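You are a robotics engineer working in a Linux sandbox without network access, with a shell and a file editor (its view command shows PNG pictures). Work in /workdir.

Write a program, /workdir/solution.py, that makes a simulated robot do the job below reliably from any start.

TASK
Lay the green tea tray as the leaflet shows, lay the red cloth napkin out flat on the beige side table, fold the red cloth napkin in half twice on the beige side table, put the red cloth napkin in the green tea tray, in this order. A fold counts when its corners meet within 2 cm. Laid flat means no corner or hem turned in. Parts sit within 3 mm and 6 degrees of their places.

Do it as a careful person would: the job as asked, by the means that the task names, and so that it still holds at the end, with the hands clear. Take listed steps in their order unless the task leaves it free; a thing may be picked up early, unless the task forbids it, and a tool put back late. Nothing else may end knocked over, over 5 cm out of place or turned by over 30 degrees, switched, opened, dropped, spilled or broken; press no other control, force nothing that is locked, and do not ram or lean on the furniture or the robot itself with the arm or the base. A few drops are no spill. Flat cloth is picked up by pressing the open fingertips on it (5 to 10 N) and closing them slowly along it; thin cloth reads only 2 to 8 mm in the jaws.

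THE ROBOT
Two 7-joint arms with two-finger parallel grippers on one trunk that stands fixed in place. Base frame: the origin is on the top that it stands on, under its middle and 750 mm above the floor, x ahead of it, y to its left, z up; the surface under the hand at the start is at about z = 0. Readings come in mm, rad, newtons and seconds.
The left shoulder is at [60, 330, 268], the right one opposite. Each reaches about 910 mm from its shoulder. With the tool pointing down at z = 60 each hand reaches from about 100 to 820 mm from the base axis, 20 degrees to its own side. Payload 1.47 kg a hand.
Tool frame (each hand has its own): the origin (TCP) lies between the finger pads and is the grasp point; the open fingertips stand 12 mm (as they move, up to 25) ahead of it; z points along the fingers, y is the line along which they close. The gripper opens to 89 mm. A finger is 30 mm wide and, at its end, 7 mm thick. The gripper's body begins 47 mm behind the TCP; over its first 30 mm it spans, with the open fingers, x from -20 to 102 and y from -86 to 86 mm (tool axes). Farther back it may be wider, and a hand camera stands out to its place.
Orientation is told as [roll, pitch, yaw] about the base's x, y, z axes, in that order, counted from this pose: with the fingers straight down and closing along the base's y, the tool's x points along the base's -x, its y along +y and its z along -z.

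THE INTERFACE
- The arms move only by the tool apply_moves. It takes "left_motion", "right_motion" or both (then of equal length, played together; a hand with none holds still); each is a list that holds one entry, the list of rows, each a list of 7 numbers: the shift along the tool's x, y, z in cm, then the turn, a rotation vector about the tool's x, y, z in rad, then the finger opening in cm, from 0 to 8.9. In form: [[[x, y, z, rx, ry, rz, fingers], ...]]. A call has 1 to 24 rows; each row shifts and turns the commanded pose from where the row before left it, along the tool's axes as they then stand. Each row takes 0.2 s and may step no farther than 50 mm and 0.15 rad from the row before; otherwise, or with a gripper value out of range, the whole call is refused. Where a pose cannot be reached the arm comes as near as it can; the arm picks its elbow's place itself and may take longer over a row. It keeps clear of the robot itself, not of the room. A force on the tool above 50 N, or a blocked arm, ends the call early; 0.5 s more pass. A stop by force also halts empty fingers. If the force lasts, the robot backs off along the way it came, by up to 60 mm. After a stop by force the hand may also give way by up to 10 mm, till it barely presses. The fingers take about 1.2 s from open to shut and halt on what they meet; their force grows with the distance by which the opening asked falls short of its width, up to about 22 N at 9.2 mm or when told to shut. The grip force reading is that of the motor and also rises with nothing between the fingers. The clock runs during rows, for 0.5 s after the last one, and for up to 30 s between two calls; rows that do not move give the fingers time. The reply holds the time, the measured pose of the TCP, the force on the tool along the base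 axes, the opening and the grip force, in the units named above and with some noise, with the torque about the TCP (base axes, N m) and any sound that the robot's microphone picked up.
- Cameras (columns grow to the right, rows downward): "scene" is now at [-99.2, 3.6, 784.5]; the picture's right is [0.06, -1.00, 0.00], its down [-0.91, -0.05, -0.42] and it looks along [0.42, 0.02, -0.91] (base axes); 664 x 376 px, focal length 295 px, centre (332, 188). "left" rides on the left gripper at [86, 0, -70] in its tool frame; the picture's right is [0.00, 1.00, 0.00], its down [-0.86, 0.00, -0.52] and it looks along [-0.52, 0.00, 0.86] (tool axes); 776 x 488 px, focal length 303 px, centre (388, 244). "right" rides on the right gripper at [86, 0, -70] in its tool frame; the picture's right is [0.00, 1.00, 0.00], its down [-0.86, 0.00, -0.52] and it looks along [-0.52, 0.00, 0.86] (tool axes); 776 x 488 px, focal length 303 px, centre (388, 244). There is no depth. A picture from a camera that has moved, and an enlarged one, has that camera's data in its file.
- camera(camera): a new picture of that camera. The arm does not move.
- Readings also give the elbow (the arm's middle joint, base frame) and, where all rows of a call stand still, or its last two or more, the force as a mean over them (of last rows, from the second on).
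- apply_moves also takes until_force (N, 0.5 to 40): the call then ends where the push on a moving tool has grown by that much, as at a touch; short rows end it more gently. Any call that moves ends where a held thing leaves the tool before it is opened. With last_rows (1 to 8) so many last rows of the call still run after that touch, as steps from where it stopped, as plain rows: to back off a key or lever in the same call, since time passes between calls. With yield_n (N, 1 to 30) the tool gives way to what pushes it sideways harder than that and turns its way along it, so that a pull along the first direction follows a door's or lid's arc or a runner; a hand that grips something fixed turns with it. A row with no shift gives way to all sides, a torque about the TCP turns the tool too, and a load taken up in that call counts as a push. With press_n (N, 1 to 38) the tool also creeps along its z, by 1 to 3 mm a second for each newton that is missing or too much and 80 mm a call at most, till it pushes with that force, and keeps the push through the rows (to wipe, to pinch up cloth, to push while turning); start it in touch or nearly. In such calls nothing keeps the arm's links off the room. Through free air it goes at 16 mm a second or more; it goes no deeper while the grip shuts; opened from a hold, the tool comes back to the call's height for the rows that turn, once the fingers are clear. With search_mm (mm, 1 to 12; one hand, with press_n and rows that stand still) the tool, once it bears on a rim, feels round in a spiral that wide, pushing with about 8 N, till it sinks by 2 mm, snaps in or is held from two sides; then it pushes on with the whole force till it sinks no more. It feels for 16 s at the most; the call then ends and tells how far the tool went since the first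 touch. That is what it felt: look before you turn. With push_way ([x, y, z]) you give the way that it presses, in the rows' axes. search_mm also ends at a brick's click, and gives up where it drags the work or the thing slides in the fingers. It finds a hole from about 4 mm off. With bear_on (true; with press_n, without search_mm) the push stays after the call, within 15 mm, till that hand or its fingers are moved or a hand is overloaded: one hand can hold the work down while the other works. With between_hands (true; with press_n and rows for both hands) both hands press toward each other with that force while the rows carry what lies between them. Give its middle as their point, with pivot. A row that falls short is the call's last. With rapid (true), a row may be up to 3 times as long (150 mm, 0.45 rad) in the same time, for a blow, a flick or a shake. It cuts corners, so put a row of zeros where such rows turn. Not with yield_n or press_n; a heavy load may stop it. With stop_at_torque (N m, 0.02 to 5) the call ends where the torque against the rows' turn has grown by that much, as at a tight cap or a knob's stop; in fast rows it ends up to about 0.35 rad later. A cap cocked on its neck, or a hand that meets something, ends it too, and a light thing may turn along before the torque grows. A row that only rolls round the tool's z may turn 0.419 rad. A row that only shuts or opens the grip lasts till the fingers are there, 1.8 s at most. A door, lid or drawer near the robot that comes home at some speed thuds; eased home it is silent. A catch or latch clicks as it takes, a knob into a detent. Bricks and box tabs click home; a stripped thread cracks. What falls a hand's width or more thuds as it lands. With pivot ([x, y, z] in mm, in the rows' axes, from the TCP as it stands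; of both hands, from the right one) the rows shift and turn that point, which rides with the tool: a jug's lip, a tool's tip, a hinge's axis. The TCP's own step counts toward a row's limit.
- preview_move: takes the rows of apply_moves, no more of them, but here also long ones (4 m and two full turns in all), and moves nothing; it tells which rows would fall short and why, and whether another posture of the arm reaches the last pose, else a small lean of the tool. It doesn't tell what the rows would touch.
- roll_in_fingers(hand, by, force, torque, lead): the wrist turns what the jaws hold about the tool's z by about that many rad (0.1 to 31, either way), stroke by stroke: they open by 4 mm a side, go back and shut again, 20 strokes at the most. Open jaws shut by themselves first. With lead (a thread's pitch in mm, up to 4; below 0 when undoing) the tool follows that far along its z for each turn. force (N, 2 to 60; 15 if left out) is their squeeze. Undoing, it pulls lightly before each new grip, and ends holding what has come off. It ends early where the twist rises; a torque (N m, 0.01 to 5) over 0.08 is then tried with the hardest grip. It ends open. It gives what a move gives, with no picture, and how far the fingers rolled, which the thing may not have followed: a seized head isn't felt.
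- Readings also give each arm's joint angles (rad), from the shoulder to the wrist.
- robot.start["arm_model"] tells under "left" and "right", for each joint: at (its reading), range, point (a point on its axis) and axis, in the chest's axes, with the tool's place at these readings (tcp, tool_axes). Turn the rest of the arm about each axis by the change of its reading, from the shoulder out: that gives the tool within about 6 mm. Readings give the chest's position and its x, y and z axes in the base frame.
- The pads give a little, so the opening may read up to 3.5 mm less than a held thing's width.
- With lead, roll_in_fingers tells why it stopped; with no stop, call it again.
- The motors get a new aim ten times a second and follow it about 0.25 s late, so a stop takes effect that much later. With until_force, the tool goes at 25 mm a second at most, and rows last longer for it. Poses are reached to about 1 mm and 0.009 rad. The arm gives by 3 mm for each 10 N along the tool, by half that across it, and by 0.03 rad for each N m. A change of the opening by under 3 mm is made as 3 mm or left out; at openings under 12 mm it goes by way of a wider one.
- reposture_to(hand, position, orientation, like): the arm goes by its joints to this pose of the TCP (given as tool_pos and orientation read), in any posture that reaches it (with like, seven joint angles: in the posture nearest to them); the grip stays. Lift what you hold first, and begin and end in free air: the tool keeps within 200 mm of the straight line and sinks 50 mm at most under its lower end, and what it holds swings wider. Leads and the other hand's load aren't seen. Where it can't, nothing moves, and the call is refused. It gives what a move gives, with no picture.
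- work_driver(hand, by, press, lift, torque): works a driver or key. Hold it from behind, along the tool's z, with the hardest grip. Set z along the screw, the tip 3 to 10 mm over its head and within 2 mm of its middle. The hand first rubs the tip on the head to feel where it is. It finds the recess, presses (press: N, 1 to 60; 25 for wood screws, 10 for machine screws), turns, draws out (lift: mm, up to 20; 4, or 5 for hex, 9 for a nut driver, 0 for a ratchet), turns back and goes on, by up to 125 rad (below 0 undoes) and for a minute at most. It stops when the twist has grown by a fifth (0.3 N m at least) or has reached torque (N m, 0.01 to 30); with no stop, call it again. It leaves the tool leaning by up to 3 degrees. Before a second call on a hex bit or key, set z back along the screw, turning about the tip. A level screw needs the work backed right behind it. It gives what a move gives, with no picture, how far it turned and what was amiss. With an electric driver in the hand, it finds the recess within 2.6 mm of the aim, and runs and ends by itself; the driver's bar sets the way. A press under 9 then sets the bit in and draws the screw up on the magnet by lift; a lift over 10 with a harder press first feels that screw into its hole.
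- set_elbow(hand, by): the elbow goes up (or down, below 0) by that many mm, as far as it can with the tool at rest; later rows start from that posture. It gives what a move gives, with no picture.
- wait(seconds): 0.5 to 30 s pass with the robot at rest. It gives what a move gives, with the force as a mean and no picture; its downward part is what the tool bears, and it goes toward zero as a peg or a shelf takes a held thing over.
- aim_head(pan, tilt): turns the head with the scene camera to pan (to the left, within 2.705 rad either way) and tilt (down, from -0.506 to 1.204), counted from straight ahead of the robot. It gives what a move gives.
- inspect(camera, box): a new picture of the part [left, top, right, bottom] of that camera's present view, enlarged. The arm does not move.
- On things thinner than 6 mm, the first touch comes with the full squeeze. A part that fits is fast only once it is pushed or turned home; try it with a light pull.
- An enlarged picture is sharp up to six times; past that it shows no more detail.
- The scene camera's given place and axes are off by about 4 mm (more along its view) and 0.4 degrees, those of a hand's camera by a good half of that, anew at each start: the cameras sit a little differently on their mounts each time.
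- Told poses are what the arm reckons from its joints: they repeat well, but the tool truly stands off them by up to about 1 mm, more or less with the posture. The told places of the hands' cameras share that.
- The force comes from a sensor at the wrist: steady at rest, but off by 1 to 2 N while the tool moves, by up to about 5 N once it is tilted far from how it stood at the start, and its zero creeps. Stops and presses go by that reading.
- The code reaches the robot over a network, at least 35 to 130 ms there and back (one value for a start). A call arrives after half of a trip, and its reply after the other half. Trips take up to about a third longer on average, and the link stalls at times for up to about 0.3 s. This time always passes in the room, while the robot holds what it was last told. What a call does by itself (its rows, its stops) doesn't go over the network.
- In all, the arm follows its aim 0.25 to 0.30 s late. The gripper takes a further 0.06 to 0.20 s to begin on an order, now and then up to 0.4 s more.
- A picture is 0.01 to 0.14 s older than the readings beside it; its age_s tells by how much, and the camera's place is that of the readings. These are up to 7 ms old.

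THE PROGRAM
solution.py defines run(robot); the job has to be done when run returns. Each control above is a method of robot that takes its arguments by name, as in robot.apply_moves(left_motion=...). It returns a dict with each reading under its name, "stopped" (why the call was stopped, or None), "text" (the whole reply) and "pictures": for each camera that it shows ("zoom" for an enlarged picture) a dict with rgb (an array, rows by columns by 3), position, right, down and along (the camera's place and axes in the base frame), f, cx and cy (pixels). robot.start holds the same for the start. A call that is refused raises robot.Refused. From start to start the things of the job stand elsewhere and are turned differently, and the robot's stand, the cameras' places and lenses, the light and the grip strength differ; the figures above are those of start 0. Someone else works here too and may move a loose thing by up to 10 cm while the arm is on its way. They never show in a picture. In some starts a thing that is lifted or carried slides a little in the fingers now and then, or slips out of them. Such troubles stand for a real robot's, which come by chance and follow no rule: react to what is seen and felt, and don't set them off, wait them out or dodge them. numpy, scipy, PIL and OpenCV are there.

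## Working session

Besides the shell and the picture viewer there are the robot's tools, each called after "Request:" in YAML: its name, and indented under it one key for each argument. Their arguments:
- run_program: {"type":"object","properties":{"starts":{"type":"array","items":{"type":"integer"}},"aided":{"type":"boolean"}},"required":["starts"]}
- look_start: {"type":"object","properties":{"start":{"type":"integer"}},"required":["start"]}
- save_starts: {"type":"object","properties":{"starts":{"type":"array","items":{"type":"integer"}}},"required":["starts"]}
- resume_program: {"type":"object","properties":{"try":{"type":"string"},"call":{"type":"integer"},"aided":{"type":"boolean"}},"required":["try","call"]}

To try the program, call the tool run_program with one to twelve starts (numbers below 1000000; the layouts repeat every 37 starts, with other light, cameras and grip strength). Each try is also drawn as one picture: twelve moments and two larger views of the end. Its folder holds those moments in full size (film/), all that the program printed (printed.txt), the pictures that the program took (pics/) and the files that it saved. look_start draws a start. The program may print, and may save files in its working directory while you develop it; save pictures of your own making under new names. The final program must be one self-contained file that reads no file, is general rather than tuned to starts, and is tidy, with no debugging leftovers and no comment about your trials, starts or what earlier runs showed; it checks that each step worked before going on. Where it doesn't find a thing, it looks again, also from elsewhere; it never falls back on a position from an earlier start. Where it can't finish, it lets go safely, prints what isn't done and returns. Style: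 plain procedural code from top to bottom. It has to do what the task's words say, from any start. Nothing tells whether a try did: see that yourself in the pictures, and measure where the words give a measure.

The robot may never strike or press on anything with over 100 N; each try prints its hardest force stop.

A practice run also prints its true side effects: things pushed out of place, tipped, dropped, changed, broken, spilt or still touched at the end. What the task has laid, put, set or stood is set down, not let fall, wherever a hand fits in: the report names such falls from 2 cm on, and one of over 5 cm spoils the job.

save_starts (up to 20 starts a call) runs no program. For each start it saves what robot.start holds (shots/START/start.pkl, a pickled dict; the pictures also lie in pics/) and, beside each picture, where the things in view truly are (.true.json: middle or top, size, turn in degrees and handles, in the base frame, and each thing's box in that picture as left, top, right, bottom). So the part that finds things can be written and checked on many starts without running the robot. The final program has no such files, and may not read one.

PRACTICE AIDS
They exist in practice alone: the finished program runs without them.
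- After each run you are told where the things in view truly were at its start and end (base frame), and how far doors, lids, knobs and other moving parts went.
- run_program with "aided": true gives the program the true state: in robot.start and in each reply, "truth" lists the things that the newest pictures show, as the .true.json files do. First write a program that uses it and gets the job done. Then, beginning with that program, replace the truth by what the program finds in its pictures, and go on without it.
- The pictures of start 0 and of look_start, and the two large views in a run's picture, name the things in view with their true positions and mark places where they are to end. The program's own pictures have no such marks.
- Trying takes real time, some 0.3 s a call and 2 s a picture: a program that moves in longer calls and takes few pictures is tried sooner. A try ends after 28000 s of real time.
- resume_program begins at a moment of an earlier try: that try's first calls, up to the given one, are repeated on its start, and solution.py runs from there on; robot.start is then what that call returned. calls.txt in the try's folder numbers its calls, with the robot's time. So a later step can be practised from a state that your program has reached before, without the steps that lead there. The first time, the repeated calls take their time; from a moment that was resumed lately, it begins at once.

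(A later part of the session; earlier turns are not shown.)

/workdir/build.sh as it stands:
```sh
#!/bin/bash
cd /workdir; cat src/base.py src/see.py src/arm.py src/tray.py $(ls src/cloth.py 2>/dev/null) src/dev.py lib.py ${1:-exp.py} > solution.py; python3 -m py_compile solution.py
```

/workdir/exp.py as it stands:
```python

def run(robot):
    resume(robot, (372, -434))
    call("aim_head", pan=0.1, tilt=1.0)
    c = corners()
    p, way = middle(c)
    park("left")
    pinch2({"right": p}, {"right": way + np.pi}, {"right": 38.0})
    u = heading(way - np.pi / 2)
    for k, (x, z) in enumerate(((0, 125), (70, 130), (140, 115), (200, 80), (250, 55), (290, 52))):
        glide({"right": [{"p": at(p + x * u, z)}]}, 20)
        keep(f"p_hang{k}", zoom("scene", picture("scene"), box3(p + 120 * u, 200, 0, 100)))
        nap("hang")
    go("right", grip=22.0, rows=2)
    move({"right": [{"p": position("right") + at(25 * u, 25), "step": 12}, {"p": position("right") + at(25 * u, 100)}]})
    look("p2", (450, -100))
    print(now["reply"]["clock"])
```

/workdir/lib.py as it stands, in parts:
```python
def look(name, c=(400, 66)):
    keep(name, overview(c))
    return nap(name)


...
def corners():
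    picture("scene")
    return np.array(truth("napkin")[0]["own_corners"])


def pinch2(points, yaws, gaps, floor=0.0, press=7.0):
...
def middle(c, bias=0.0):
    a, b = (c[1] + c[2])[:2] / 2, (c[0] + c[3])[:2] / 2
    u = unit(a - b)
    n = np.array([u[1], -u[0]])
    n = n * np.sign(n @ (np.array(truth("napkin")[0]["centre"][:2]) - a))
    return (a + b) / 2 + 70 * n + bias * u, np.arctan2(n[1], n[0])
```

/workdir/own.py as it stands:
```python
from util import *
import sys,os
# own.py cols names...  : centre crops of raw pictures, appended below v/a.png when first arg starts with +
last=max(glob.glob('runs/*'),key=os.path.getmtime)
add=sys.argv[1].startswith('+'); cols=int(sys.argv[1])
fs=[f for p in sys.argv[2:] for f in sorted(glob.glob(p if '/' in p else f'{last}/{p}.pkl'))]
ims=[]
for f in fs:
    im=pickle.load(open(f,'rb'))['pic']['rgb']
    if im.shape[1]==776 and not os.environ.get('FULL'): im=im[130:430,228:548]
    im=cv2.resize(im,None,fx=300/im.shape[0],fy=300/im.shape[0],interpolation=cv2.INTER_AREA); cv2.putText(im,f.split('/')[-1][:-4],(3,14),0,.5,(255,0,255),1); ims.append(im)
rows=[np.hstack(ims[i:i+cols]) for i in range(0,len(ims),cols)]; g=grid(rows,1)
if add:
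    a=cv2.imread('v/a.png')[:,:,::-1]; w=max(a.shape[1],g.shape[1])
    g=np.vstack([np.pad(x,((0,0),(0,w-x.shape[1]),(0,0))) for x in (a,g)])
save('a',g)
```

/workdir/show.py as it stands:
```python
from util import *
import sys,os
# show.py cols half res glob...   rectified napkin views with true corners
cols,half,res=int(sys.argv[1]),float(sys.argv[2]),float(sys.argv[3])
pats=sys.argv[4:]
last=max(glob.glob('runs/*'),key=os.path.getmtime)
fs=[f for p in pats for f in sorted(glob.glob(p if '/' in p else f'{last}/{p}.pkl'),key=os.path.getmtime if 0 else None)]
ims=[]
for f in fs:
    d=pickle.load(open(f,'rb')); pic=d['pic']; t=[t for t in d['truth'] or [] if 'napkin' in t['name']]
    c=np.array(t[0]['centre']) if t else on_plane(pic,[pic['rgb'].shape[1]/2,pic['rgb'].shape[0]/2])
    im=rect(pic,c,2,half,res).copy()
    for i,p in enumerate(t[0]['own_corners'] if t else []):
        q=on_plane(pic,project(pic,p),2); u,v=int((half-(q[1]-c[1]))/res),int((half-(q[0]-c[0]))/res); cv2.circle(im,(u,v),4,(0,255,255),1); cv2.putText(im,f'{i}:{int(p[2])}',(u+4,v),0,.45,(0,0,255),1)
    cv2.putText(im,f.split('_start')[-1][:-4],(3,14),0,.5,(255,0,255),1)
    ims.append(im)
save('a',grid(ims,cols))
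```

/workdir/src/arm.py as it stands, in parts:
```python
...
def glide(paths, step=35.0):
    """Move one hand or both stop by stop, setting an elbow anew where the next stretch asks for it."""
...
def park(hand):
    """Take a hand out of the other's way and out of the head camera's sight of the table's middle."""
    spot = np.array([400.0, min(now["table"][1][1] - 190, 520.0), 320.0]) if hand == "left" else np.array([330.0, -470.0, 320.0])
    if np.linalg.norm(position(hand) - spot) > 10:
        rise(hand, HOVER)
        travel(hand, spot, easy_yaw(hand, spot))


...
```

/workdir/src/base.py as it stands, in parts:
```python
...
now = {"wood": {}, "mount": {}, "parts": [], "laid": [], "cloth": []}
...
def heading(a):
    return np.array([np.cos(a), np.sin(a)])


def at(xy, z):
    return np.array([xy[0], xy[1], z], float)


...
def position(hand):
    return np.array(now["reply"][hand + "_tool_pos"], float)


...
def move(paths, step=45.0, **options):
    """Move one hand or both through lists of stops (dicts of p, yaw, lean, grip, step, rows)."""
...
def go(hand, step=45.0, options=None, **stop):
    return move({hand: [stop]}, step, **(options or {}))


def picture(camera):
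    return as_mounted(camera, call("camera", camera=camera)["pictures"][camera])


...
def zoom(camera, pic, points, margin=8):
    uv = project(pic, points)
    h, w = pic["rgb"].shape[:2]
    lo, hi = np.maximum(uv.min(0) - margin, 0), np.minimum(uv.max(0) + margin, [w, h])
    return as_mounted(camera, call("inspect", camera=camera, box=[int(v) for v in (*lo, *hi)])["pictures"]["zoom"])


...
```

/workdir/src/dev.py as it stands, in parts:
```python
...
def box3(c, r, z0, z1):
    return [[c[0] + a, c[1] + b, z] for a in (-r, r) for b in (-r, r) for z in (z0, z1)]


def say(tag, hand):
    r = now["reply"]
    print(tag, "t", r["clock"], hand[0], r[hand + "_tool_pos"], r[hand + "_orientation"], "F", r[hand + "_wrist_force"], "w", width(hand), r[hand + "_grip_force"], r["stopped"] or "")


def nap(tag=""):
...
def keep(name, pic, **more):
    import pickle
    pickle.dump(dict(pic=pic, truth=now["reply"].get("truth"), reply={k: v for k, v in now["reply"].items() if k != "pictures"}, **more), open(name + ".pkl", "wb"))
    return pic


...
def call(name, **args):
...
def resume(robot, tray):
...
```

```bash
cd /workdir && cat src/see.py src/tray.py
```

```text
# ---------------------------------------------------------------- pictures

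def tones(pic):
    """Brightness, redness and yellowness as logarithms, so that shade changes only the first."""
    if "tones" not in pic:
        r, g, b = np.moveaxis(np.log(cv2.GaussianBlur(pic["rgb"].astype(np.float32), (0, 0), 0.7) + 6.0), -1, 0)
        pic["tones"] = np.dstack([(r + g + b) / 3, r - g, g - b])
    return pic["tones"]


def sample(pic, points, image=None):
    """The picture's values at points in space, and whether each of them is in view."""
    image = tones(pic) if image is None else image
    uv = project(pic, points).astype(np.float32) - 0.5
    seen = (uv[..., 0] > 0) & (uv[..., 1] > 0) & (uv[..., 0] < image.shape[1] - 1) & (uv[..., 1] < image.shape[0] - 1)
    flat = uv if uv.ndim == 3 else uv.reshape(1, -1, 2)
    values = cv2.remap(image, flat[..., 0], flat[..., 1], cv2.INTER_LINEAR, borderMode=cv2.BORDER_REPLICATE)
    return values.reshape(uv.shape[:-1] + image.shape[2:]), seen


def mesh(lo, hi, cell, z):
    x, y = np.meshgrid(np.arange(lo[0], hi[0], cell), np.arange(lo[1], hi[1], cell), indexing="ij")
    return np.dstack([x, y, np.full_like(x, z)])


def hoops(centre, radii, count=48, axes=np.eye(3)):
    """Points on circles round a centre, as an array of radii by angles by 3."""
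    a = np.arange(count) * 2 * np.pi / count
    out = np.outer(np.cos(a), axes[:, 0]) + np.outer(np.sin(a), axes[:, 1])
    return np.asarray(centre, float) + np.asarray(radii, float)[:, None, None] * out


def roundness(pic, grid, cell, radius):
    """For each cell of a level grid, how well the picture's edges form a circle round it."""
    values, seen = sample(pic, grid)
    values = cv2.GaussianBlur(values * np.float32([1, 2.5, 1.5]), (0, 0), 0.7)
    slope = (cv2.Sobel(values, -1, 0, 1) + 1j * cv2.Sobel(values, -1, 1, 0)) / (8 * cell)
    field = (slope ** 2).sum(-1) / ((abs(slope) ** 2).sum(-1) + 0.02 ** 2) * seen
    n = int(radius / cell) + 3
    offset = (np.arange(-n, n + 1)[:, None] + 1j * np.arange(-n, n + 1)) * cell
    weight = np.exp(-0.5 * ((abs(offset) - radius) / cell) ** 2)
    kernel = weight / weight.sum() * np.exp(2j * np.angle(offset))
    return sum(cv2.filter2D(part(field).astype(np.float32), -1, part(kernel), borderType=cv2.BORDER_CONSTANT) for part in (np.real, np.imag))


def peaks(score, floor, reach):
    top = (score == ndimage.maximum_filter(score, reach)) & (score > floor)
    return sorted(map(tuple, np.argwhere(top)), key=lambda i: -score[i])


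def wood_tone(pic):
    """Redness and yellowness of the table in this camera; all other colours are judged against it."""
    values, seen = sample(pic, mesh((100, -250), (650, 480), 8.0, 0.0))
    known = now["wood"].get(pic["camera"])
    centre, spread = (np.array([0.08, 0.28]), np.array([0.17, 0.18])) if known is None else (known, np.array([0.05, 0.07]))
    for _ in range(4):
        near = seen & (abs(values[..., 1:] - centre) < spread).all(-1) & (values[..., 0] > 4.2) & (values[..., 0] < 5.45)
        if near.sum() < 400:
            break
        centre, spread = np.median(values[near][:, 1:], 0), np.array([0.06, 0.08])
        now["wood"][pic["camera"]] = centre
    return centre


def tints(pic):
    """Brightness, and redness and yellowness beyond those of the table."""
    if "tints" not in pic:
        pic["tints"] = (tones(pic) - [0.0, *wood_tone(pic)]).astype(np.float32)
    return pic["tints"]


def rim_profiles(pic, centre, axes, rims):
    """Along short spokes across a thing's rims: the points, and how clear an edge lies at each (0 to 1)."""
    if "soft" not in pic:
        pic["soft"] = cv2.GaussianBlur(pic["rgb"].astype(np.float32), (0, 0), 0.7)
    points = np.hstack([hoops(centre + axes[:, 2] * height, radius + SPOKE, 72, axes) for radius, height in rims])
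    values, seen = sample(pic, points, pic["soft"])
    slope = ndimage.gaussian_filter1d(np.linalg.norm(np.gradient(values, SPOKE, axis=0), axis=-1), 1.5, axis=0)
    crest = (slope == ndimage.maximum_filter1d(slope, 7, axis=0)) & seen.all(0)
    crest[[0, -1]] = False
    return points, crest * slope ** 2 / (slope ** 2 + 10.0 ** 2 + 0.1 * slope.max(0) ** 2)


def rim_edges(pic, centre, axes, rims, window):
    """Pixels of the edges close to a thing's rims, each with its rim's radius and height."""
    points, clear = rim_profiles(pic, centre, axes, rims)
    merit = clear * np.exp(-0.5 * (SPOKE / window) ** 2)[:, None]
    best, spoke = merit.argmax(0), np.arange(merit.shape[1])
    return np.hstack([project(pic, points[best, spoke]), np.repeat(rims, 72, axis=0)])[merit[best, spoke] > 0.1]


def rim_misfit(pic, edges, centre, axes):
    d = rays(pic, edges[:, :2]) @ axes
    origin = (pic["position"] - centre) @ axes
    hit = origin[:2] + d[:, :2] * ((edges[:, 3] - origin[2]) / d[:, 2])[:, None]
    return np.linalg.norm(hit, axis=1) - edges[:, 2]


def fit_rims(pic, rims, centre, axes=np.eye(3)):
    """The foot of a round thing that is within 4 mm of centre, and the share of its rims that was seen."""
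    _, clear = rim_profiles(pic, centre, axes, rims)
    clear = ndimage.gaussian_filter1d(clear, 3.0, axis=0)
    shifts = mesh((-4, -4), (4.1, 4.1), 0.25, 0.0).reshape(-1, 3)
    along = shifts @ np.tile(hoops(np.zeros(3), [1.0], 72)[0], (len(rims), 1)).T
    index = np.rint(np.interp(along, SPOKE, np.arange(len(SPOKE)))).astype(int)
    centre = centre + axes @ shifts[clear[index, np.arange(clear.shape[1])].sum(1).argmax()]
    edges = rim_edges(pic, centre, axes, rims, 0.6)
    if len(edges) < 15:
        return centre, 0.0
    fit = least_squares(lambda q: rim_misfit(pic, edges, centre + axes[:, :2] @ q, axes), np.zeros(2), loss="cauchy", f_scale=0.3)
    return centre + axes[:, :2] @ fit.x, (abs(fit.fun) < 0.45).sum() / clear.shape[1]


def looks_like(pic, kind, foot):
    """Whether the colours on a round shape are those of this kind of part."""
    top = foot + [0, 0, PARTS[kind]["rims"][0][1]]
    (_, red, yellow), (_, rim_red, rim_yellow) = (np.median(sample(pic, hoops(top, radii), tints(pic))[0].reshape(-1, 3), 0) for radii in ([5, 9, 13], [25, 26]))
    if kind == "holder":
        return 0.11 < red < 0.35 and -0.03 < yellow < 0.3 and 0.1 < rim_red < 0.3
    if kind == "lid":
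        return yellow > 0.38 and red < 0.3
    if kind == "pot":
        wall_yellow = np.percentile(sample(pic, hoops(top, [23]), tints(pic))[0][..., 2], 75)
        return red < 0.0 and yellow < 0.0 and (rim_yellow > 0.03 or wall_yellow > 0.25)
    return red < -0.02 and yellow < -0.04 and -0.22 < rim_red < -0.02 and rim_yellow < -0.05


def find_parts(pic, kinds, lo, hi, z=0.0):
    """The upright parts whose feet are at height z within an area, best first."""
    found = []
    for kind in kinds:
        rims = PARTS[kind]["rims"]
        grid = mesh(np.asarray(lo) - 36, np.asarray(hi) + 36, 1.5, z + rims[0][1])
        score = np.mean([roundness(pic, grid, 1.5, r) for r, _ in rims], 0)
        found += [(score[c], kind, grid[c]) for c in peaks(score, 0.5, 21)[:12] if looks_like(pic, kind, at(grid[c], z))]
    parts, sights = [], []
    for score, kind, top in sorted(found, key=lambda f: -f[0]):
        if all(np.linalg.norm(on_plane(pic, pixel, top[2]) - top) > 25 for pixel in sights):
            sights.append(project(pic, top))
            parts.append({"kind": kind, "foot": fit_rims(pic, PARTS[kind]["rims"], at(top, z))[0], "score": score})
    return parts


def find_near(pic, kind, foot, span):
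    """The foot of an upright part that is known to stand within a span of a point, or None."""
    rims = PARTS[kind]["rims"]
    grid = mesh(foot[:2] - span - 36, foot[:2] + span + 36, 1.5, foot[2] + rims[0][1])
    score = np.mean([roundness(pic, grid, 1.5, r) for r, _ in rims], 0)
    best = peaks(score * (np.linalg.norm(grid[..., :2] - foot[:2], axis=-1) < span), 0.6, 21)
    return fit_rims(pic, rims, at(grid[best[0]], foot[2]))[0] if best else None


def disc(radius):
    n = int(radius)
    return (np.hypot(*np.mgrid[-n:n + 1, -n:n + 1]) <= radius + 0.3).astype(np.uint8)


def blobs(mask):
    """The connected patches of a mask, largest first."""
    labels, count = ndimage.label(mask)
    sizes = np.bincount(labels.ravel(), minlength=count + 1)[1:]
    return [labels == i + 1 for i in np.argsort(-sizes)[:6]]


def table_and_tray(pic):
    """From a wide view: the table's least and greatest x and y, and about where the tray is (None if unseen)."""
    grid = mesh((-200, -900), (1000, 950), 5.0, 0.0)
    values, seen = sample(pic, grid, tints(pic))
    red, yellow = values[..., 1], values[..., 2]
    wood = seen & (abs(red) < 0.06) & (yellow > -0.085) & (yellow < 0.2)
    top = blobs(cv2.morphologyEx(wood.astype(np.uint8), cv2.MORPH_OPEN, disc(3)))
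    if not top:
        return None, None
    lo, hi = np.percentile(grid[top[0]][:, :2], [0.2, 99.8], axis=0)
    green = seen & (red < -0.2) & (yellow > -0.55) & (yellow < 0.0) & (grid[..., 0] < hi[0] - 40) & (grid[..., 1] < hi[1] - 40)
    trays = [b for b in blobs(cv2.morphologyEx(green.astype(np.uint8), cv2.MORPH_OPEN, disc(10))) if 800 < b.sum() < 5000]
    return (lo, hi), (np.percentile(grid[trays[0]][:, :2], [1, 99], axis=0).mean(0) if trays else None)


def ring_feet(row):
    """The three rings' middles, right to left, for a row given as x, y and the way that the tray's far end points."""
    return [at(row[:2] + k * RING_PITCH * heading(row[2] + np.pi / 2), TRAY_FLOOR) for k in (-1, 0, 1)]


def find_rings(pic, near):
    """The row of three gold rings within 250 mm of a point, or None."""
    grid = mesh(near - 250, near + 250, 1.5, TRAY_FLOOR)
    score = roundness(pic, grid, 1.5, 35.6)
    spots = [fit_rims(pic, RING, grid[c])[0][:2] for c in peaks(score, 0.42, 21)[:10]]
    for middle in spots:
        for left in spots:
            if abs(np.linalg.norm(left - middle) - RING_PITCH) < 6 and left[1] > middle[1]:
                if any(np.linalg.norm(2 * middle - left - right) < 8 for right in spots):
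                    return np.array([*middle, np.arctan2(*(left - middle)[::-1]) - np.pi / 2])
    return None


def remounted(pic, mount):
    """The picture with its camera shifted and turned, in its own axes, by a small correction."""
    axes = np.column_stack([pic["right"], pic["down"], pic["along"]])
    right, down, along = (axes @ rot(mount[3:])).T
    return {**pic, "position": pic["position"] + axes @ mount[:3], "right": right, "down": down, "along": along}


def calibrate(views, rows):
    """The camera's correction and the row of rings that make several views of the rings agree, and the misfit."""
    def misfit(q, edges):
        feet = ring_feet(q[6:])
        errors = [rim_misfit(remounted(pic, q[:6]), e, feet[k], np.eye(3)) for pic, k, e in edges]
        return np.concatenate(errors + [q[:6] / [5, 5, 5, 0.008, 0.008, 0.008]])

    q = np.r_[np.zeros(6), np.mean(rows, 0)]
    for _ in range(3):
        edges = []
        for pic, row in zip(views, rows):
            seen = remounted(pic, q[:6])
            edges += [(pic, k, rim_edges(seen, fit_rims(seen, RING, foot)[0], np.eye(3), RING, 0.6)) for k, foot in enumerate(ring_feet(row))]
        q = least_squares(misfit, q, args=(edges,), loss="soft_l1", f_scale=0.3, x_scale=[1, 1, 1, 0.005, 0.005, 0.005, 1, 1, 0.01]).x
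        rows = [q[6:]] * len(views)
    return q[:6], q[6:], np.median(abs(misfit(q, edges)))


# ---------------------------------------------------------------- the tea things

def find_table_and_tray():
    """Look round with the head; returns about where the tray is."""
    extents, tray = [], None
    for pan, tilt in ((0.0, 1.1), (0.35, 1.0), (-0.35, 1.0), (-0.6, 1.15)):
        call("aim_head", pan=pan, tilt=tilt)
        table, spot = table_and_tray(picture("scene"))
        extents += list(table or [])
        tray = spot if tray is None else tray
        if extents and tray is not None and np.ptp(extents, axis=0)[1] > 750:
            break
    if not extents or tray is None:
        raise RuntimeError("the table and the tray were not found")
    now["table"] = np.min(extents, 0), np.max(extents, 0)
    return tray


def find_row(near):
    """Find the rings with the right hand's camera, and correct that camera by views from both ends of the row."""
    views, rows = [], []
    rise("right", 170.0)
    for yaw, shift, z in ((1.3, (-20, 0), 170), (-1.3, (-20, 0), 170), (-0.9, (-100, 40), 260), (0.9, (-100, -40), 260)):
        near = rows[0][:2] if rows else near
        spot = at(near + shift, z)
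        travel("right", spot, easy_yaw("right", spot, yaw))
        pic = picture("right")
        row = find_rings(pic, near)
        if row is not None:
            views.append(remounted(pic, -now["mount"].get("right", np.zeros(6))))
            rows.append(row)
            now["row"] = row
        if len(views) >= 2:
            mount, row, misfit = calibrate(views, rows)
            note("calibrated", mount, row, misfit)
            if misfit < 0.35:
                now["mount"]["right"], now["row"] = mount, row
                break
    if not rows:
        raise RuntimeError("the tray's rings were not found")


def on_tray(xy, margin=0.0):
    """Whether points lie within the tray's outline, widened by a margin."""
    x, y, way = now["row"]
    d = np.asarray(xy)[..., :2] - [x, y]
    return (abs(d @ heading(way) + RING_AHEAD) < TRAY[0] + margin) & (abs(d @ heading(way + np.pi / 2)) < TRAY[1] + margin)


def wanted(kind):
    return [k for k, _ in SETTING].count(kind) - [p["kind"] for p in now["laid"]].count(kind)


def notice(pic):
    """Bring the list of parts that are yet to be laid up to date; returns those seen in this picture."""
    lo, hi = now["table"]
    near = pic["position"][:2]
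    span = 1.6 * pic["position"][2]
    lo, hi = np.maximum([60, lo[1]], near - span), np.minimum(hi, near + span)
    seen = [p for p in find_parts(pic, PARTS, lo, hi) if all(np.linalg.norm(p["foot"][:2] - q["foot"][:2]) > 50 for q in now["laid"])]
    seen = [p for p in seen if p["score"] > 0.6 and (p["foot"][0] < now["row"][0] + 50 or p["foot"][1] > now["row"][1] + 140)]
    for p in seen:
        if on_tray(p["foot"]):
            p["foot"] = fit_rims(pic, PARTS[p["kind"]]["rims"], at(p["foot"], TRAY_FLOOR))[0]
    unseen = [p for p in now["parts"] if all(np.linalg.norm(p["foot"] - q["foot"]) > 40 for q in seen)]
    unseen.sort(key=lambda p: -np.linalg.norm(project(pic, p["foot"]) - [pic["cx"], pic["cy"] - 60]))
    now["parts"] = [p for kind in PARTS for p in [q for q in seen + unseen if q["kind"] == kind][:wanted(kind)]]
    grid = mesh(lo, hi, 12.0, 20.0)
    values, visible = sample(pic, grid, tints(pic))
    red = grid[visible & (values[..., 1] > 0.5)][:, :2]
    hidden = [xy for xy in now["cloth"] if not sample(pic, at(xy, 20.0)[None])[1][0]]
    now["cloth"] = hidden + list(red)
    return seen


def survey(kind=None):
    """Look over the table until the parts that are still wanted, or one of the given kind, are known."""
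    hi, row = now["table"][1], now["row"]
    for hand, spot, wish in (("left", (hi[0] - 300, hi[1] - 210, 370), 0.0), ("left", (hi[0] - 300, hi[1] - 420, 370), 0.0),
                             ("left", (hi[0] - 330, hi[1] - 300, 370), -1.6), ("left", (hi[0] - 330, hi[1] - 300, 370), 1.6),
                             ("right", (row[0] - 110, row[1] + 250, 330), 1.2), ("right", (row[0] - 110, row[1], 300), 1.2)):
        take_turn(hand)
        rise(hand, HOVER)
        travel(hand, np.array(spot), easy_yaw(hand, spot, wish), grip=OPEN)
        notice(picture(hand))
        kinds = [p["kind"] for p in now["parts"]]
        if kind in kinds or all(kinds.count(k) == wanted(k) for k in PARTS):
            return True
    return False


def holds(hand, kind):
    return abs(width(hand) - PARTS[kind]["width"]) < 5


def take(hand, kind, foot, yaw, gap, lift=22.0):
    """From above a part: go down round it, grip it and lift it a little. Returns where its foot is in the tool's axes."""
    shape = PARTS[kind]
    z = foot[2] + shape["tips"] + tips_ahead(shape["width"])
    move({hand: [{"p": at(foot, position(hand)[2]), "yaw": yaw, "grip": gap}, {"p": at(foot, foot[2] + shape["height"] + 32)}]})
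    blocked = go(hand, p=at(foot, z), step=5, options={"until_force": 6.0})["stopped"]
    if not blocked:
        offset = attitude(hand).T @ (foot - position(hand))
        go(hand, grip=shape["width"] + 3.0)
        go(hand, grip=max(shape["width"] - 12.0, 0.0))
        if holds(hand, kind):
            go(hand, p=position(hand) + [0, 0, lift], step=12)
        if holds(hand, kind):
            return offset * [1, 0, 1]
    note("take failed", blocked, width(hand))
    let_go(hand, gap)
    return None


def let_go(hand, gap):
    go(hand, grip=gap)
    p = position(hand)
    move({hand: [{"p": p + [0, 0, 20], "step": 10}, {"p": at(p, max(HOVER, p[2] + 60))}]})


def pick(hand, part):
    """Pick up a part after looking again from right above it. Returns its foot in the tool's axes, or None."""
    kind = part["kind"]
    gap = min(PARTS[kind]["width"] + 22.0, OPEN)
    grasp = part["foot"] + [0, 0, PARTS[kind]["tips"] + tips_ahead(gap)]
    take_turn(hand)
    yaw = roomy_yaw(hand, grasp, gap, obstacles(but=part))
    rise(hand, HOVER)
    travel(hand, at(grasp, HOVER), yaw, then=[{"p": grasp}], grip=OPEN)
    seen = [p for p in notice(picture(hand)) if p["kind"] == kind and np.linalg.norm(p["foot"] - part["foot"]) < 15]
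    now["parts"] = [p for p in now["parts"] if p is not part and not any(p is q for q in seen)]
    if not seen:
        return None
    check(kind, seen[0]["foot"], room(at(seen[0]["foot"], grasp[2]), yaw, gap, obstacles()))
    offset = take(hand, kind, seen[0]["foot"], yaw, gap)
    if offset is None:
        notice(picture(hand))
    return offset


def carry(hand, kind, offset, xy, yaw, height):
    """Carry a part to a point, no higher than the things along the way ask for. Returns whether it is still held."""
    here, things = position(hand), obstacles()
    things = things[things[:, 3] < 100]
    line = np.vstack([np.linspace(a, b, 20) for a, b in pairs([s[:2] for s in plan(hand, route(hand, at(xy, here[2]), yaw))])])
    near = np.linalg.norm(things[:, None, :2] - line, axis=-1).min(1) - things[:, 2]
    under = max(np.max(things[near < 75, 3], initial=0.0), np.max(things[near < 140, 3], initial=0.0) - offset[2] - 42)
    z = max(under + 18, height) + offset[2]
    go(hand, p=at(here, z), step=25)
    if holds(hand, kind):
        travel(hand, at(xy, z), yaw)
    return holds(hand, kind)


def set_down(hand, kind, offset, foot):
    """Lower a held part until it stands at foot. Returns how far above that it met something (None: it is gone)."""
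    p = foot - attitude(hand) @ offset
    go(hand, p=p + [0, 0, 4], step=4, options={"until_force": 4.0})
    if not now["reply"]["stopped"]:
        go(hand, p=p - [0, 0, 6], step=1.0, options={"until_force": 3.0})
    return position(hand)[2] - p[2] if holds(hand, kind) else None


def look_for_lost(hand):
    """After a part has left the fingers: look at where it was."""
    note("LOST", position(hand))
    go(hand, p=at(position(hand), HOVER + 60), grip=OPEN)
    notice(keep("lost%d" % now["reply"]["clock"], picture(hand)))


def stand_aside(hand, kind, offset):
    """Stand a held part on a free spot that both hands reach."""
    things, row = obstacles(), now["row"]
    best = np.array([390.0, max(row[1] + 280, -60.0)])
    spots = mesh(best - [90, 50], best + [110, 130], 20.0, 0.0).reshape(-1, 3)
    spots = [s for s in spots if max(reach(h, s) for h in HANDS) < REACH - 30]
    spot = max(spots, key=lambda s: min((np.linalg.norm(things[:, :2] - s[:2], axis=1) - things[:, 2]).min(), 140) - 0.05 * np.linalg.norm(s[:2] - best))
    yaw = roomy_yaw(hand, at(spot, offset[2]), OPEN, things)
    if carry(hand, kind, offset, spot[:2], yaw, 22.0 if hand == "left" else 38.0):
        go(hand, p=at(spot, offset[2] + 18), step=20)
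        if set_down(hand, kind, offset, spot) is not None:
            now["parts"].append({"kind": kind, "foot": spot, "score": 1.0})
            return let_go(hand, min(PARTS[kind]["width"] + 22.0, OPEN))
    look_for_lost(hand)


def fetch(kind):
    """Get a part of this kind into the right hand; returns its foot in the tool's axes."""
    for _ in range(10):
        part = min((p for p in now["parts"] if p["kind"] == kind), key=lambda p: reach("right", p["foot"]), default=None)
        if part is None:
            if not survey(kind):
                raise RuntimeError(f"no upright {kind} was found")
            continue
        hand = "right" if part["foot"][1] < now["row"][1] + 470 and reach("right", part["foot"]) < REACH else "left"
        offset = pick(hand, part)
        if offset is not None and hand == "right":
            return offset
        if offset is not None:
            stand_aside("left", kind, offset)
    raise RuntimeError(f"the {kind} could not be picked up")


def ring_yaw(ring):
    """The fingers close across the row, and the camera is on the side away from the pot."""
    return now["row"][2] + (np.pi / 2 if ring == 0 else -np.pi / 2)


def seat(kind, ring):
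    """Where a part's foot belongs: on its ring, or between that and the middle of the part under it."""
    under = [p["off"] for p in now["laid"] if p["ring"] == ring and p["kind"] == PARTS[kind].get("on")]
    return ring_feet(now["row"])[ring] + at(0.7 * under[0] if under else (0, 0), PARTS[kind]["seat"])


def seat_held(kind, foot, offset):
    """From above its place, set the right hand's part down there; if it does not go home, stand it aside."""
    top = foot - attitude("right") @ offset + [0, 0, PARTS[kind]["sink"] + 5]
    move({"right": [{"p": at(top, position("right")[2]), "step": 30}, {"p": top, "step": 15}]})
    high = set_down("right", kind, offset, foot) if holds("right", kind) else None
    note("set down", kind, high, force("right"))
    if high is None:
        look_for_lost("right")
    elif high > (2.2 if "on" in PARTS[kind] else 9.0):
        go("right", p=top + [0, 0, 10], step=10)
        stand_aside("right", kind, offset + [0, 0, 2])
    else:
        let_go("right", PARTS[kind]["width"] + 7.0)
        return True
    return False


def place(kind, ring, offset):
    """Carry the right hand's part to its place, if the tray still lies as it did. Returns whether it was let go there."""
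    front = ring_feet(now["row"])[ring][:2] - 100 * heading(now["row"][2])
    if not carry("right", kind, offset, front, ring_yaw(ring), 40.0):
        look_for_lost("right")
        return False
    pic = picture("right")
    fits = [(*fit_rims(pic, RING, foot), foot) for foot in ring_feet(now["row"])]
    note("front", [(seen[:2] - foot[:2], round(share, 2)) for seen, share, foot in fits])
    if not any(share > 0.35 and np.linalg.norm(seen - foot) < 3 for seen, share, foot in fits):
        stand_aside("right", kind, offset)
        look_at_tray_again()
        return False
    rise("right", seat(kind, ring)[2] + PARTS[kind]["sink"] + 15 + offset[2])
    return seat_held(kind, seat(kind, ring), offset)


def look_at_tray_again():
    park("right")
    find_row(find_table_and_tray() + RING_AHEAD * heading(0.0))
    for part in now["laid"]:
        part["foot"] = at(ring_feet(now["row"])[part["ring"]], part["foot"][2])


def sight(kind, ring):
    """From above a ring: the foot of the part on it, and how far that is off the ring's middle; None if it is not there."""
    for _ in range(2):
        foot, yaw = seat(kind, ring), ring_yaw(ring)
        travel("right", at(foot - 45 * tool(yaw)[:, 0], HOVER + 15), yaw)
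        pic = keep("sight%d" % now["reply"]["clock"], picture("right"))
        middle, share = fit_rims(pic, RING, ring_feet(now["row"])[ring])
        if share > 0.3:
            seen = find_near(pic, kind, foot, 22.0)
            note("sight", kind, (middle - ring_feet(now["row"])[ring])[:2], share, seen if seen is None else (seen - middle)[:2])
            check(kind, ring_feet(now["row"])[ring], "vs ring")
            now["row"][:2] += (middle - ring_feet(now["row"])[ring])[:2]
            return None if seen is None else (seen, (seen - middle)[:2])
        look_at_tray_again()
    return None


def true_up(kind, ring):
    """Measure a part against its ring, and take and set it again while it is off. Returns how far off it stays."""
    for allowed in (1.6, 1.8, 2.1, 2.6):
        seen = sight(kind, ring)
        if seen is None:
            notice(picture("right"))
            return None
        foot, off = seen
        if np.linalg.norm(off) < allowed:
            return off
        offset = take("right", kind, foot, ring_yaw(ring), PARTS[kind]["width"] + 9.0, PARTS[kind]["sink"] + 5)
        if offset is not None and not seat_held(kind, seat(kind, ring), offset):
            return None
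    raise RuntimeError(f"the {kind} does not sit on its place")


def lay(kind, ring):
    for _ in range(6):
        off = true_up(kind, ring) if place(kind, ring, fetch(kind)) else None
        if off is not None:
            return now["laid"].append({"kind": kind, "ring": ring, "foot": seat(kind, ring), "off": off})
    raise RuntimeError(f"the {kind} could not be set on its place")


def lay_tray():
    for hand in HANDS:
        straighten(hand)
    find_row(find_table_and_tray() + RING_AHEAD * heading(0.0))
    survey()
    for kind, ring in SETTING:
        lay(kind, ring)
```

```bash
cd /workdir && ./build.sh && cat util.py
```

```text
import json,cv2,numpy as np,pickle,glob
exec(open('/workdir/src/base.py').read())
exec(open('/workdir/src/see.py').read())
np.set_printoptions(precision=2,suppress=True,linewidth=170)
def load(png):
    p=json.load(open(png[:-4]+'.json'))
    p={k:(np.array(v) if isinstance(v,list) else v) for k,v in p.items()}
    p['camera']=png;p['rgb']=cv2.imread(png)[:,:,::-1].copy(); return p
def rect(pic,c,z,half,res):
    g=np.arange(-half,half+1e-6,res)
    X,Y=np.meshgrid(c[0]-g,c[1]-g,indexing='ij')
    uv=project(pic,np.stack([X,Y,np.full_like(X,z)],-1)).astype('f')
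    return cv2.remap(pic['rgb'],uv[...,0]-.5,uv[...,1]-.5,cv2.INTER_LINEAR)
def save(name,im): cv2.imwrite('/workdir/v/'+name+'.png',np.ascontiguousarray(im[:,:,::-1]) if im.ndim==3 else im)
def grid(ims,cols):
    ims=list(ims)
    h=max(i.shape[0] for i in ims);w=max(i.shape[1] for i in ims)
    ims=[np.pad(i if i.ndim==3 else np.dstack([i]*3),((0,h-i.shape[0]),(0,w-i.shape[1]),(0,0))) for i in ims]
    while len(ims)%cols: ims.append(ims[0]*0)
    return np.vstack([np.hstack(ims[i:i+cols]) for i in range(0,len(ims),cols)])
def circ(c,r,z,n=90):
    a=np.linspace(0,2*np.pi,n); return np.stack([c[0]+r*np.cos(a),c[1]+r*np.sin(a),np.full(n,z)],-1)
def draw(im,pic,P,col=(255,0,255),k=1):
    uv=(project(pic,P)*k-.5)*16
    cv2.polylines(im,[uv.astype(np.int32)],False,col,1,cv2.LINE_AA,4)
```

Request:
resume_program:
  try: "runs/029_start2"
  call: 416
  aided: true

```text
start 2: the program ran to its end; ended at 733 s after 33 calls; force stops 0; side effects: none; picture: runs/031_start2/film.png
truly, at the start (base frame, mm): wooden cup holder middle [394.0, 416.0, 8.0], turned -95.0 degrees; white tea beaker middle [663.0, 183.0, 38.0], turned -81.0 degrees; wooden cup holder middle [434.0, 253.0, 8.0], turned -144.0 degrees; white tea beaker middle [650.0, 344.0, 38.0], turned 70.0 degrees; brass sugar pot middle [401.0, 145.0, 24.0], turned -94.0 degrees; sugar pot lid middle [567.0, 171.0, 15.0], turned -111.0 degrees; red cloth napkin middle [244.0, 211.0, 25.0], its own corners [[282.0, 228.0, 1.0], [317.0, 132.0, 1.0], [291.0, 229.0, 40.0], [139.0, 255.0, 2.0]], 19% lying open; beige side table top [347.0, -104.0, 0.0], turned -90.0 degrees; tea tray top [372.0, -434.0, 4.0], turned -90.0 degrees; green tea tray middle [372.0, -434.0, 10.0], turned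 -90.0 degrees
truly, at the end (base frame, mm): wooden cup holder middle [479.0, -356.0, 12.0], turned -35.0 degrees; white tea beaker middle [481.0, -513.0, 47.0], turned 13.0 degrees; wooden cup holder middle [480.0, -513.0, 12.0], turned -64.0 degrees; white tea beaker middle [480.0, -355.0, 47.0], turned 142.0 degrees; brass sugar pot middle [480.0, -434.0, 28.0], turned 172.0 degrees; sugar pot lid middle [480.0, -434.0, 60.0], turned 156.0 degrees; red cloth napkin middle [497.0, -182.0, 4.0], its own corners [[424.0, -164.0, 1.0], [428.0, -100.0, 1.0], [425.0, -96.0, 5.0], [423.0, -172.0, 1.0]], 26% lying open; beige side table top [347.0, -104.0, 0.0], turned -90.0 degrees; tea tray top [373.0, -434.0, 4.0], turned -90.0 degrees; green tea tray middle [373.0, -434.0, 10.0], turned -90.0 degrees; tea tray leaflet middle [649.0, -489.0, 133.0], turned -91.0 degrees
pinched {'right': (3.0, 10.3, [491.1, 56.6, 37.0])} 716.3
hang nap [[424, -24, 1], [416, 128, 1], [412, 132, 1], [418, -18, 1]] top 117.0 open 0.26 {}
hang nap [[424, -26, 1], [418, 56, 1], [414, 61, 1], [419, -24, 1]] top 123.0 open 0.15 {}
hang nap [[420, -57, 1], [420, 9, 1], [416, 14, 1], [418, -60, 2]] top 108.0 open 0.18 {}
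hang nap [[421, -92, 1], [421, -28, 1], [418, -24, 6], [421, -100, 2]] top 75.0 open 0.21 {}
hang nap [[422, -127, 1], [425, -63, 1], [422, -58, 5], [422, -135, 1]] top 51.0 open 0.23 {}
hang nap [[424, -164, 1], [428, -100, 1], [425, -96, 5], [423, -172, 1]] top 48.0 open 0.24 {}
p2 nap [[424, -164, 1], [428, -100, 1], [425, -96, 5], [423, -172, 1]] top 18.0 open 0.26 {}
733.0
```

```bash
cd /workdir && python3 show.py 1 200 1 p2 && python3 own.py +3 'p_hang*'
```

```text
(no output)
```

View /workdir/v/a.png

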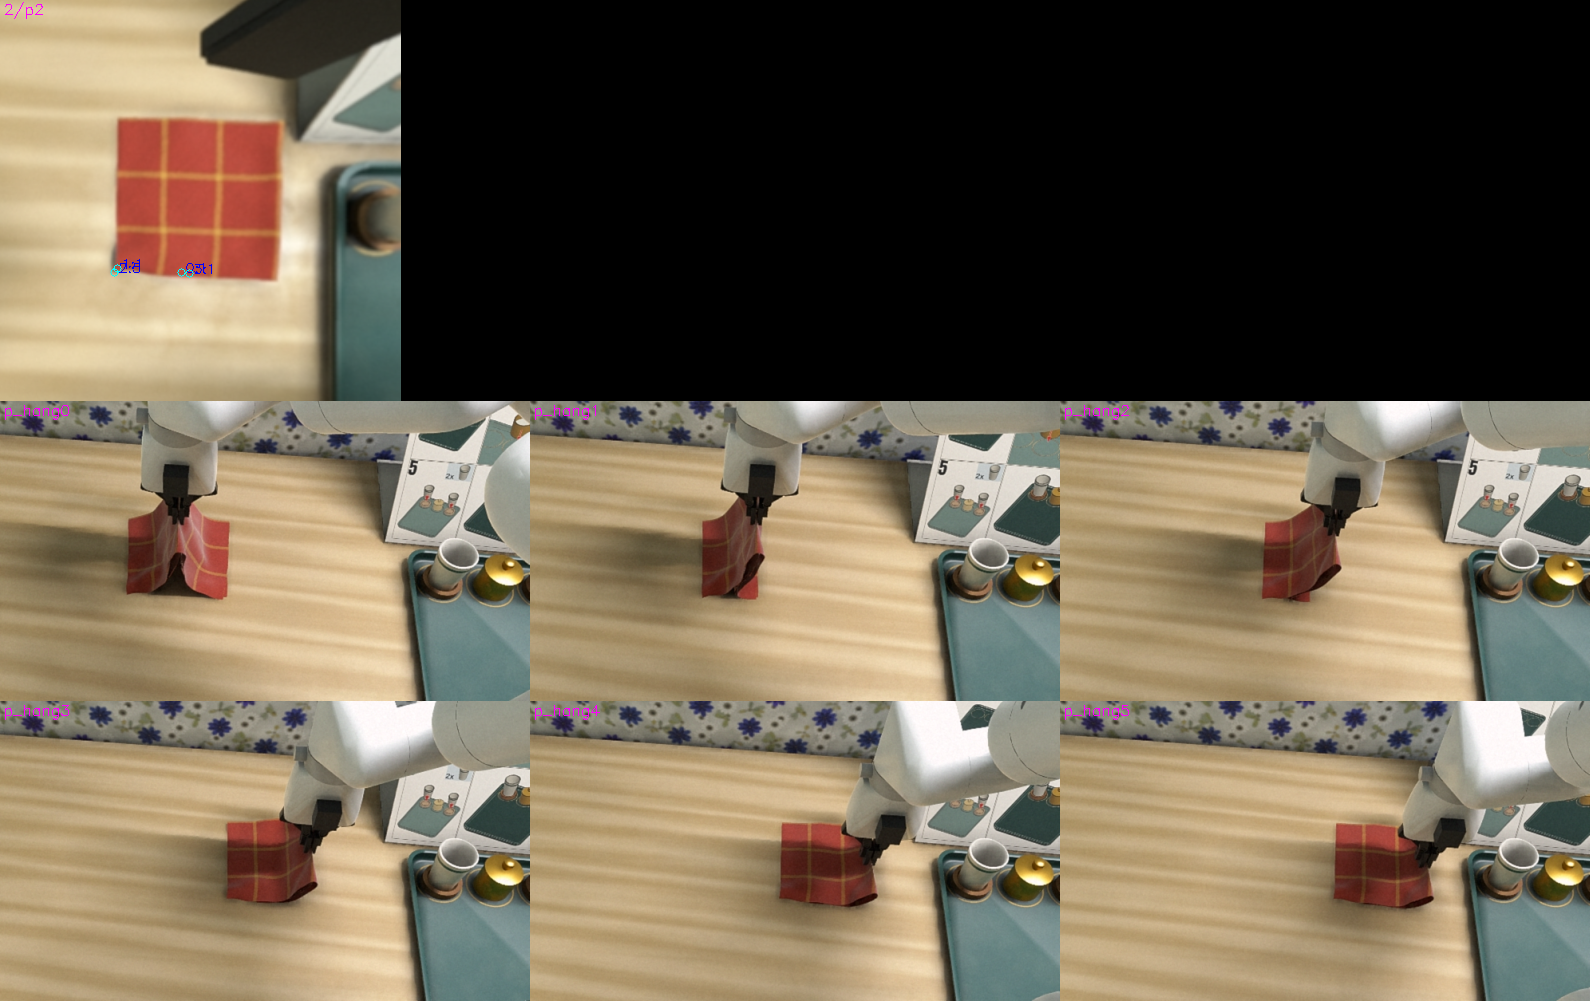

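```bash
cd /workdir && sed -i 's/((0, 125), (70, 130), (140, 115), (200, 80), (250, 55), (290, 52))/((0, 150), (30, 168), (90, 168), (150, 135), (210, 75), (270, 52))/' exp.py && ./build.sh
```

```text
(no output)
```

Request:
resume_program:
  try: "runs/029_start2"
  call: 416
  aided: true

```text
start 2: the program ran to its end; ended at 735 s after 33 calls; force stops 0; side effects: none; picture: runs/032_start2/film.png
truly, at the start (base frame, mm): wooden cup holder middle [394.0, 416.0, 8.0], turned -95.0 degrees; white tea beaker middle [663.0, 183.0, 38.0], turned -81.0 degrees; wooden cup holder middle [434.0, 253.0, 8.0], turned -144.0 degrees; white tea beaker middle [650.0, 344.0, 38.0], turned 70.0 degrees; brass sugar pot middle [401.0, 145.0, 24.0], turned -94.0 degrees; sugar pot lid middle [567.0, 171.0, 15.0], turned -111.0 degrees; red cloth napkin middle [244.0, 211.0, 25.0], its own corners [[282.0, 228.0, 1.0], [317.0, 132.0, 1.0], [291.0, 229.0, 40.0], [139.0, 255.0, 2.0]], 19% lying open; beige side table top [347.0, -104.0, 0.0], turned -90.0 degrees; tea tray top [372.0, -434.0, 4.0], turned -90.0 degrees; green tea tray middle [372.0, -434.0, 10.0], turned -90.0 degrees
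truly, at the end (base frame, mm): wooden cup holder middle [479.0, -356.0, 12.0], turned -35.0 degrees; white tea beaker middle [481.0, -513.0, 47.0], turned 13.0 degrees; wooden cup holder middle [480.0, -513.0, 12.0], turned -64.0 degrees; white tea beaker middle [480.0, -355.0, 47.0], turned 142.0 degrees; brass sugar pot middle [480.0, -434.0, 28.0], turned 172.0 degrees; sugar pot lid middle [480.0, -434.0, 60.0], turned 156.0 degrees; red cloth napkin middle [497.0, -162.0, 7.0], its own corners [[426.0, -98.0, 1.0], [457.0, -77.0, 3.0], [424.0, -71.0, 8.0], [425.0, -108.0, 1.0]], 26% lying open; beige side table top [347.0, -104.0, 0.0], turned -90.0 degrees; tea tray top [373.0, -434.0, 4.0], turned -90.0 degrees; green tea tray middle [373.0, -434.0, 10.0], turned -90.0 degrees; tea tray leaflet middle [649.0, -489.0, 133.0], turned -91.0 degrees
pinched {'right': (3.0, 7.2, [491.4, 55.7, 37.8])} 717.2
hang nap [[421, 7, 1], [422, 94, 1], [410, 106, 1], [417, 11, 2]] top 142.0 open 0.2 {}
hang nap [[426, 30, 1], [431, 33, 4], [418, 51, 6], [433, 29, 6]] top 160.0 open 0.09 {}
hang nap [[427, -38, 1], [434, -31, 2], [419, -12, 4], [433, -38, 4]] top 159.0 open 0.08 {}
hang nap [[428, -38, 1], [448, -21, 1], [420, -8, 1], [427, -61, 1]] top 127.0 open 0.16 {}
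hang nap [[425, -49, 1], [453, -27, 2], [419, -22, 2], [426, -62, 1]] top 70.0 open 0.23 {}
hang nap [[426, -98, 1], [457, -77, 4], [424, -72, 7], [425, -108, 1]] top 49.0 open 0.24 {}
p2 nap [[426, -98, 1], [457, -77, 3], [424, -71, 8], [425, -108, 1]] top 35.0 open 0.26 {}
734.4
```

```bash
cd /workdir && python3 show.py 1 150 1 p2 && python3 own.py +3 'p_hang*'
```

```text
(no output)
```

View /workdir/v/a.png

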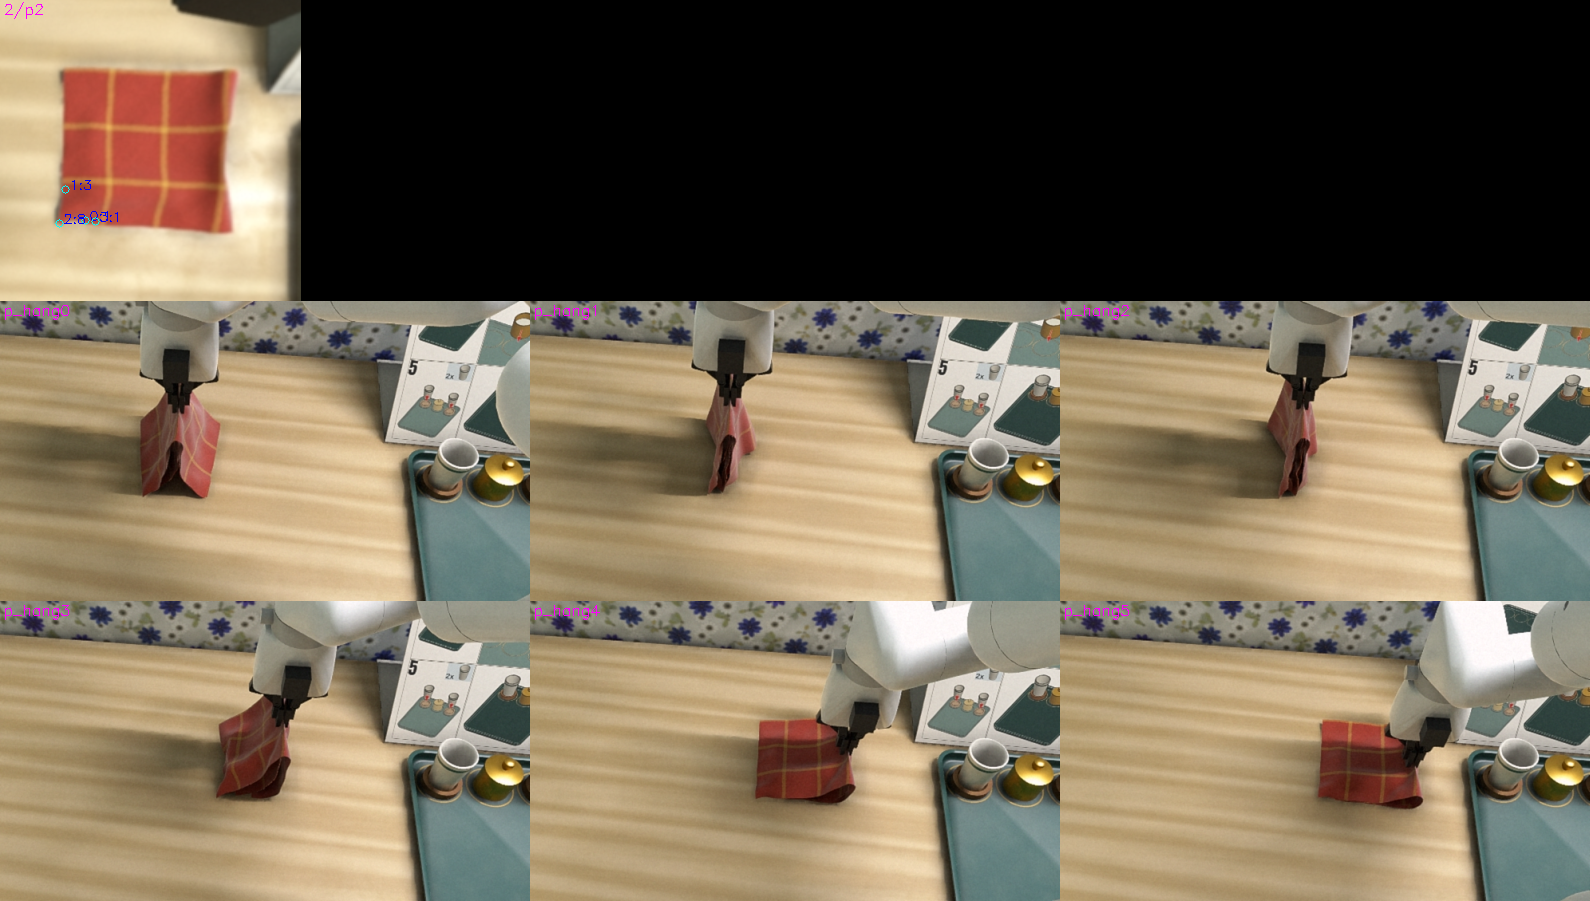

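```bash
cd /workdir && cat > exp.py <<'E'

def run(robot):
    resume(robot, (372, -434))
    call("aim_head", pan=0.1, tilt=1.0)
    c = corners()
    p, way = middle(c, 10)
    park("left")
    pinch2({"right": p}, {"right": way + np.pi}, {"right": 38.0})
    u = heading(way - np.pi / 2)
    def shot(k):
        keep(f"p_hang{k}", zoom("scene", picture("scene"), box3(position("right"), 110, 0, 100)))
        nap("hang")
    go("right", p=at(p, 68), step=10)
    shot(0)
    go("right", grip=22.0, rows=2)
    go("right", p=at(p, 36), step=8)
    shot(1)
    go("right", grip=0.0, rows=2)
    say("again", "right")
    for k, (x, z) in enumerate(((0, 178), (60, 150), (130, 100), (230, 52))):
        glide({"right": [{"p": at(p + x * u, z)}]}, 20)
        shot(k + 2)
    go("right", grip=22.0, rows=2)
    move({"right": [{"p": position("right") + at(35 * u, 15), "step": 12}, {"p": position("right") + at(45 * u, 100)}]})
    look("p2", (450, -100))
    print(now["reply"]["clock"])
E
./build.sh
```

```text
(no output)
```

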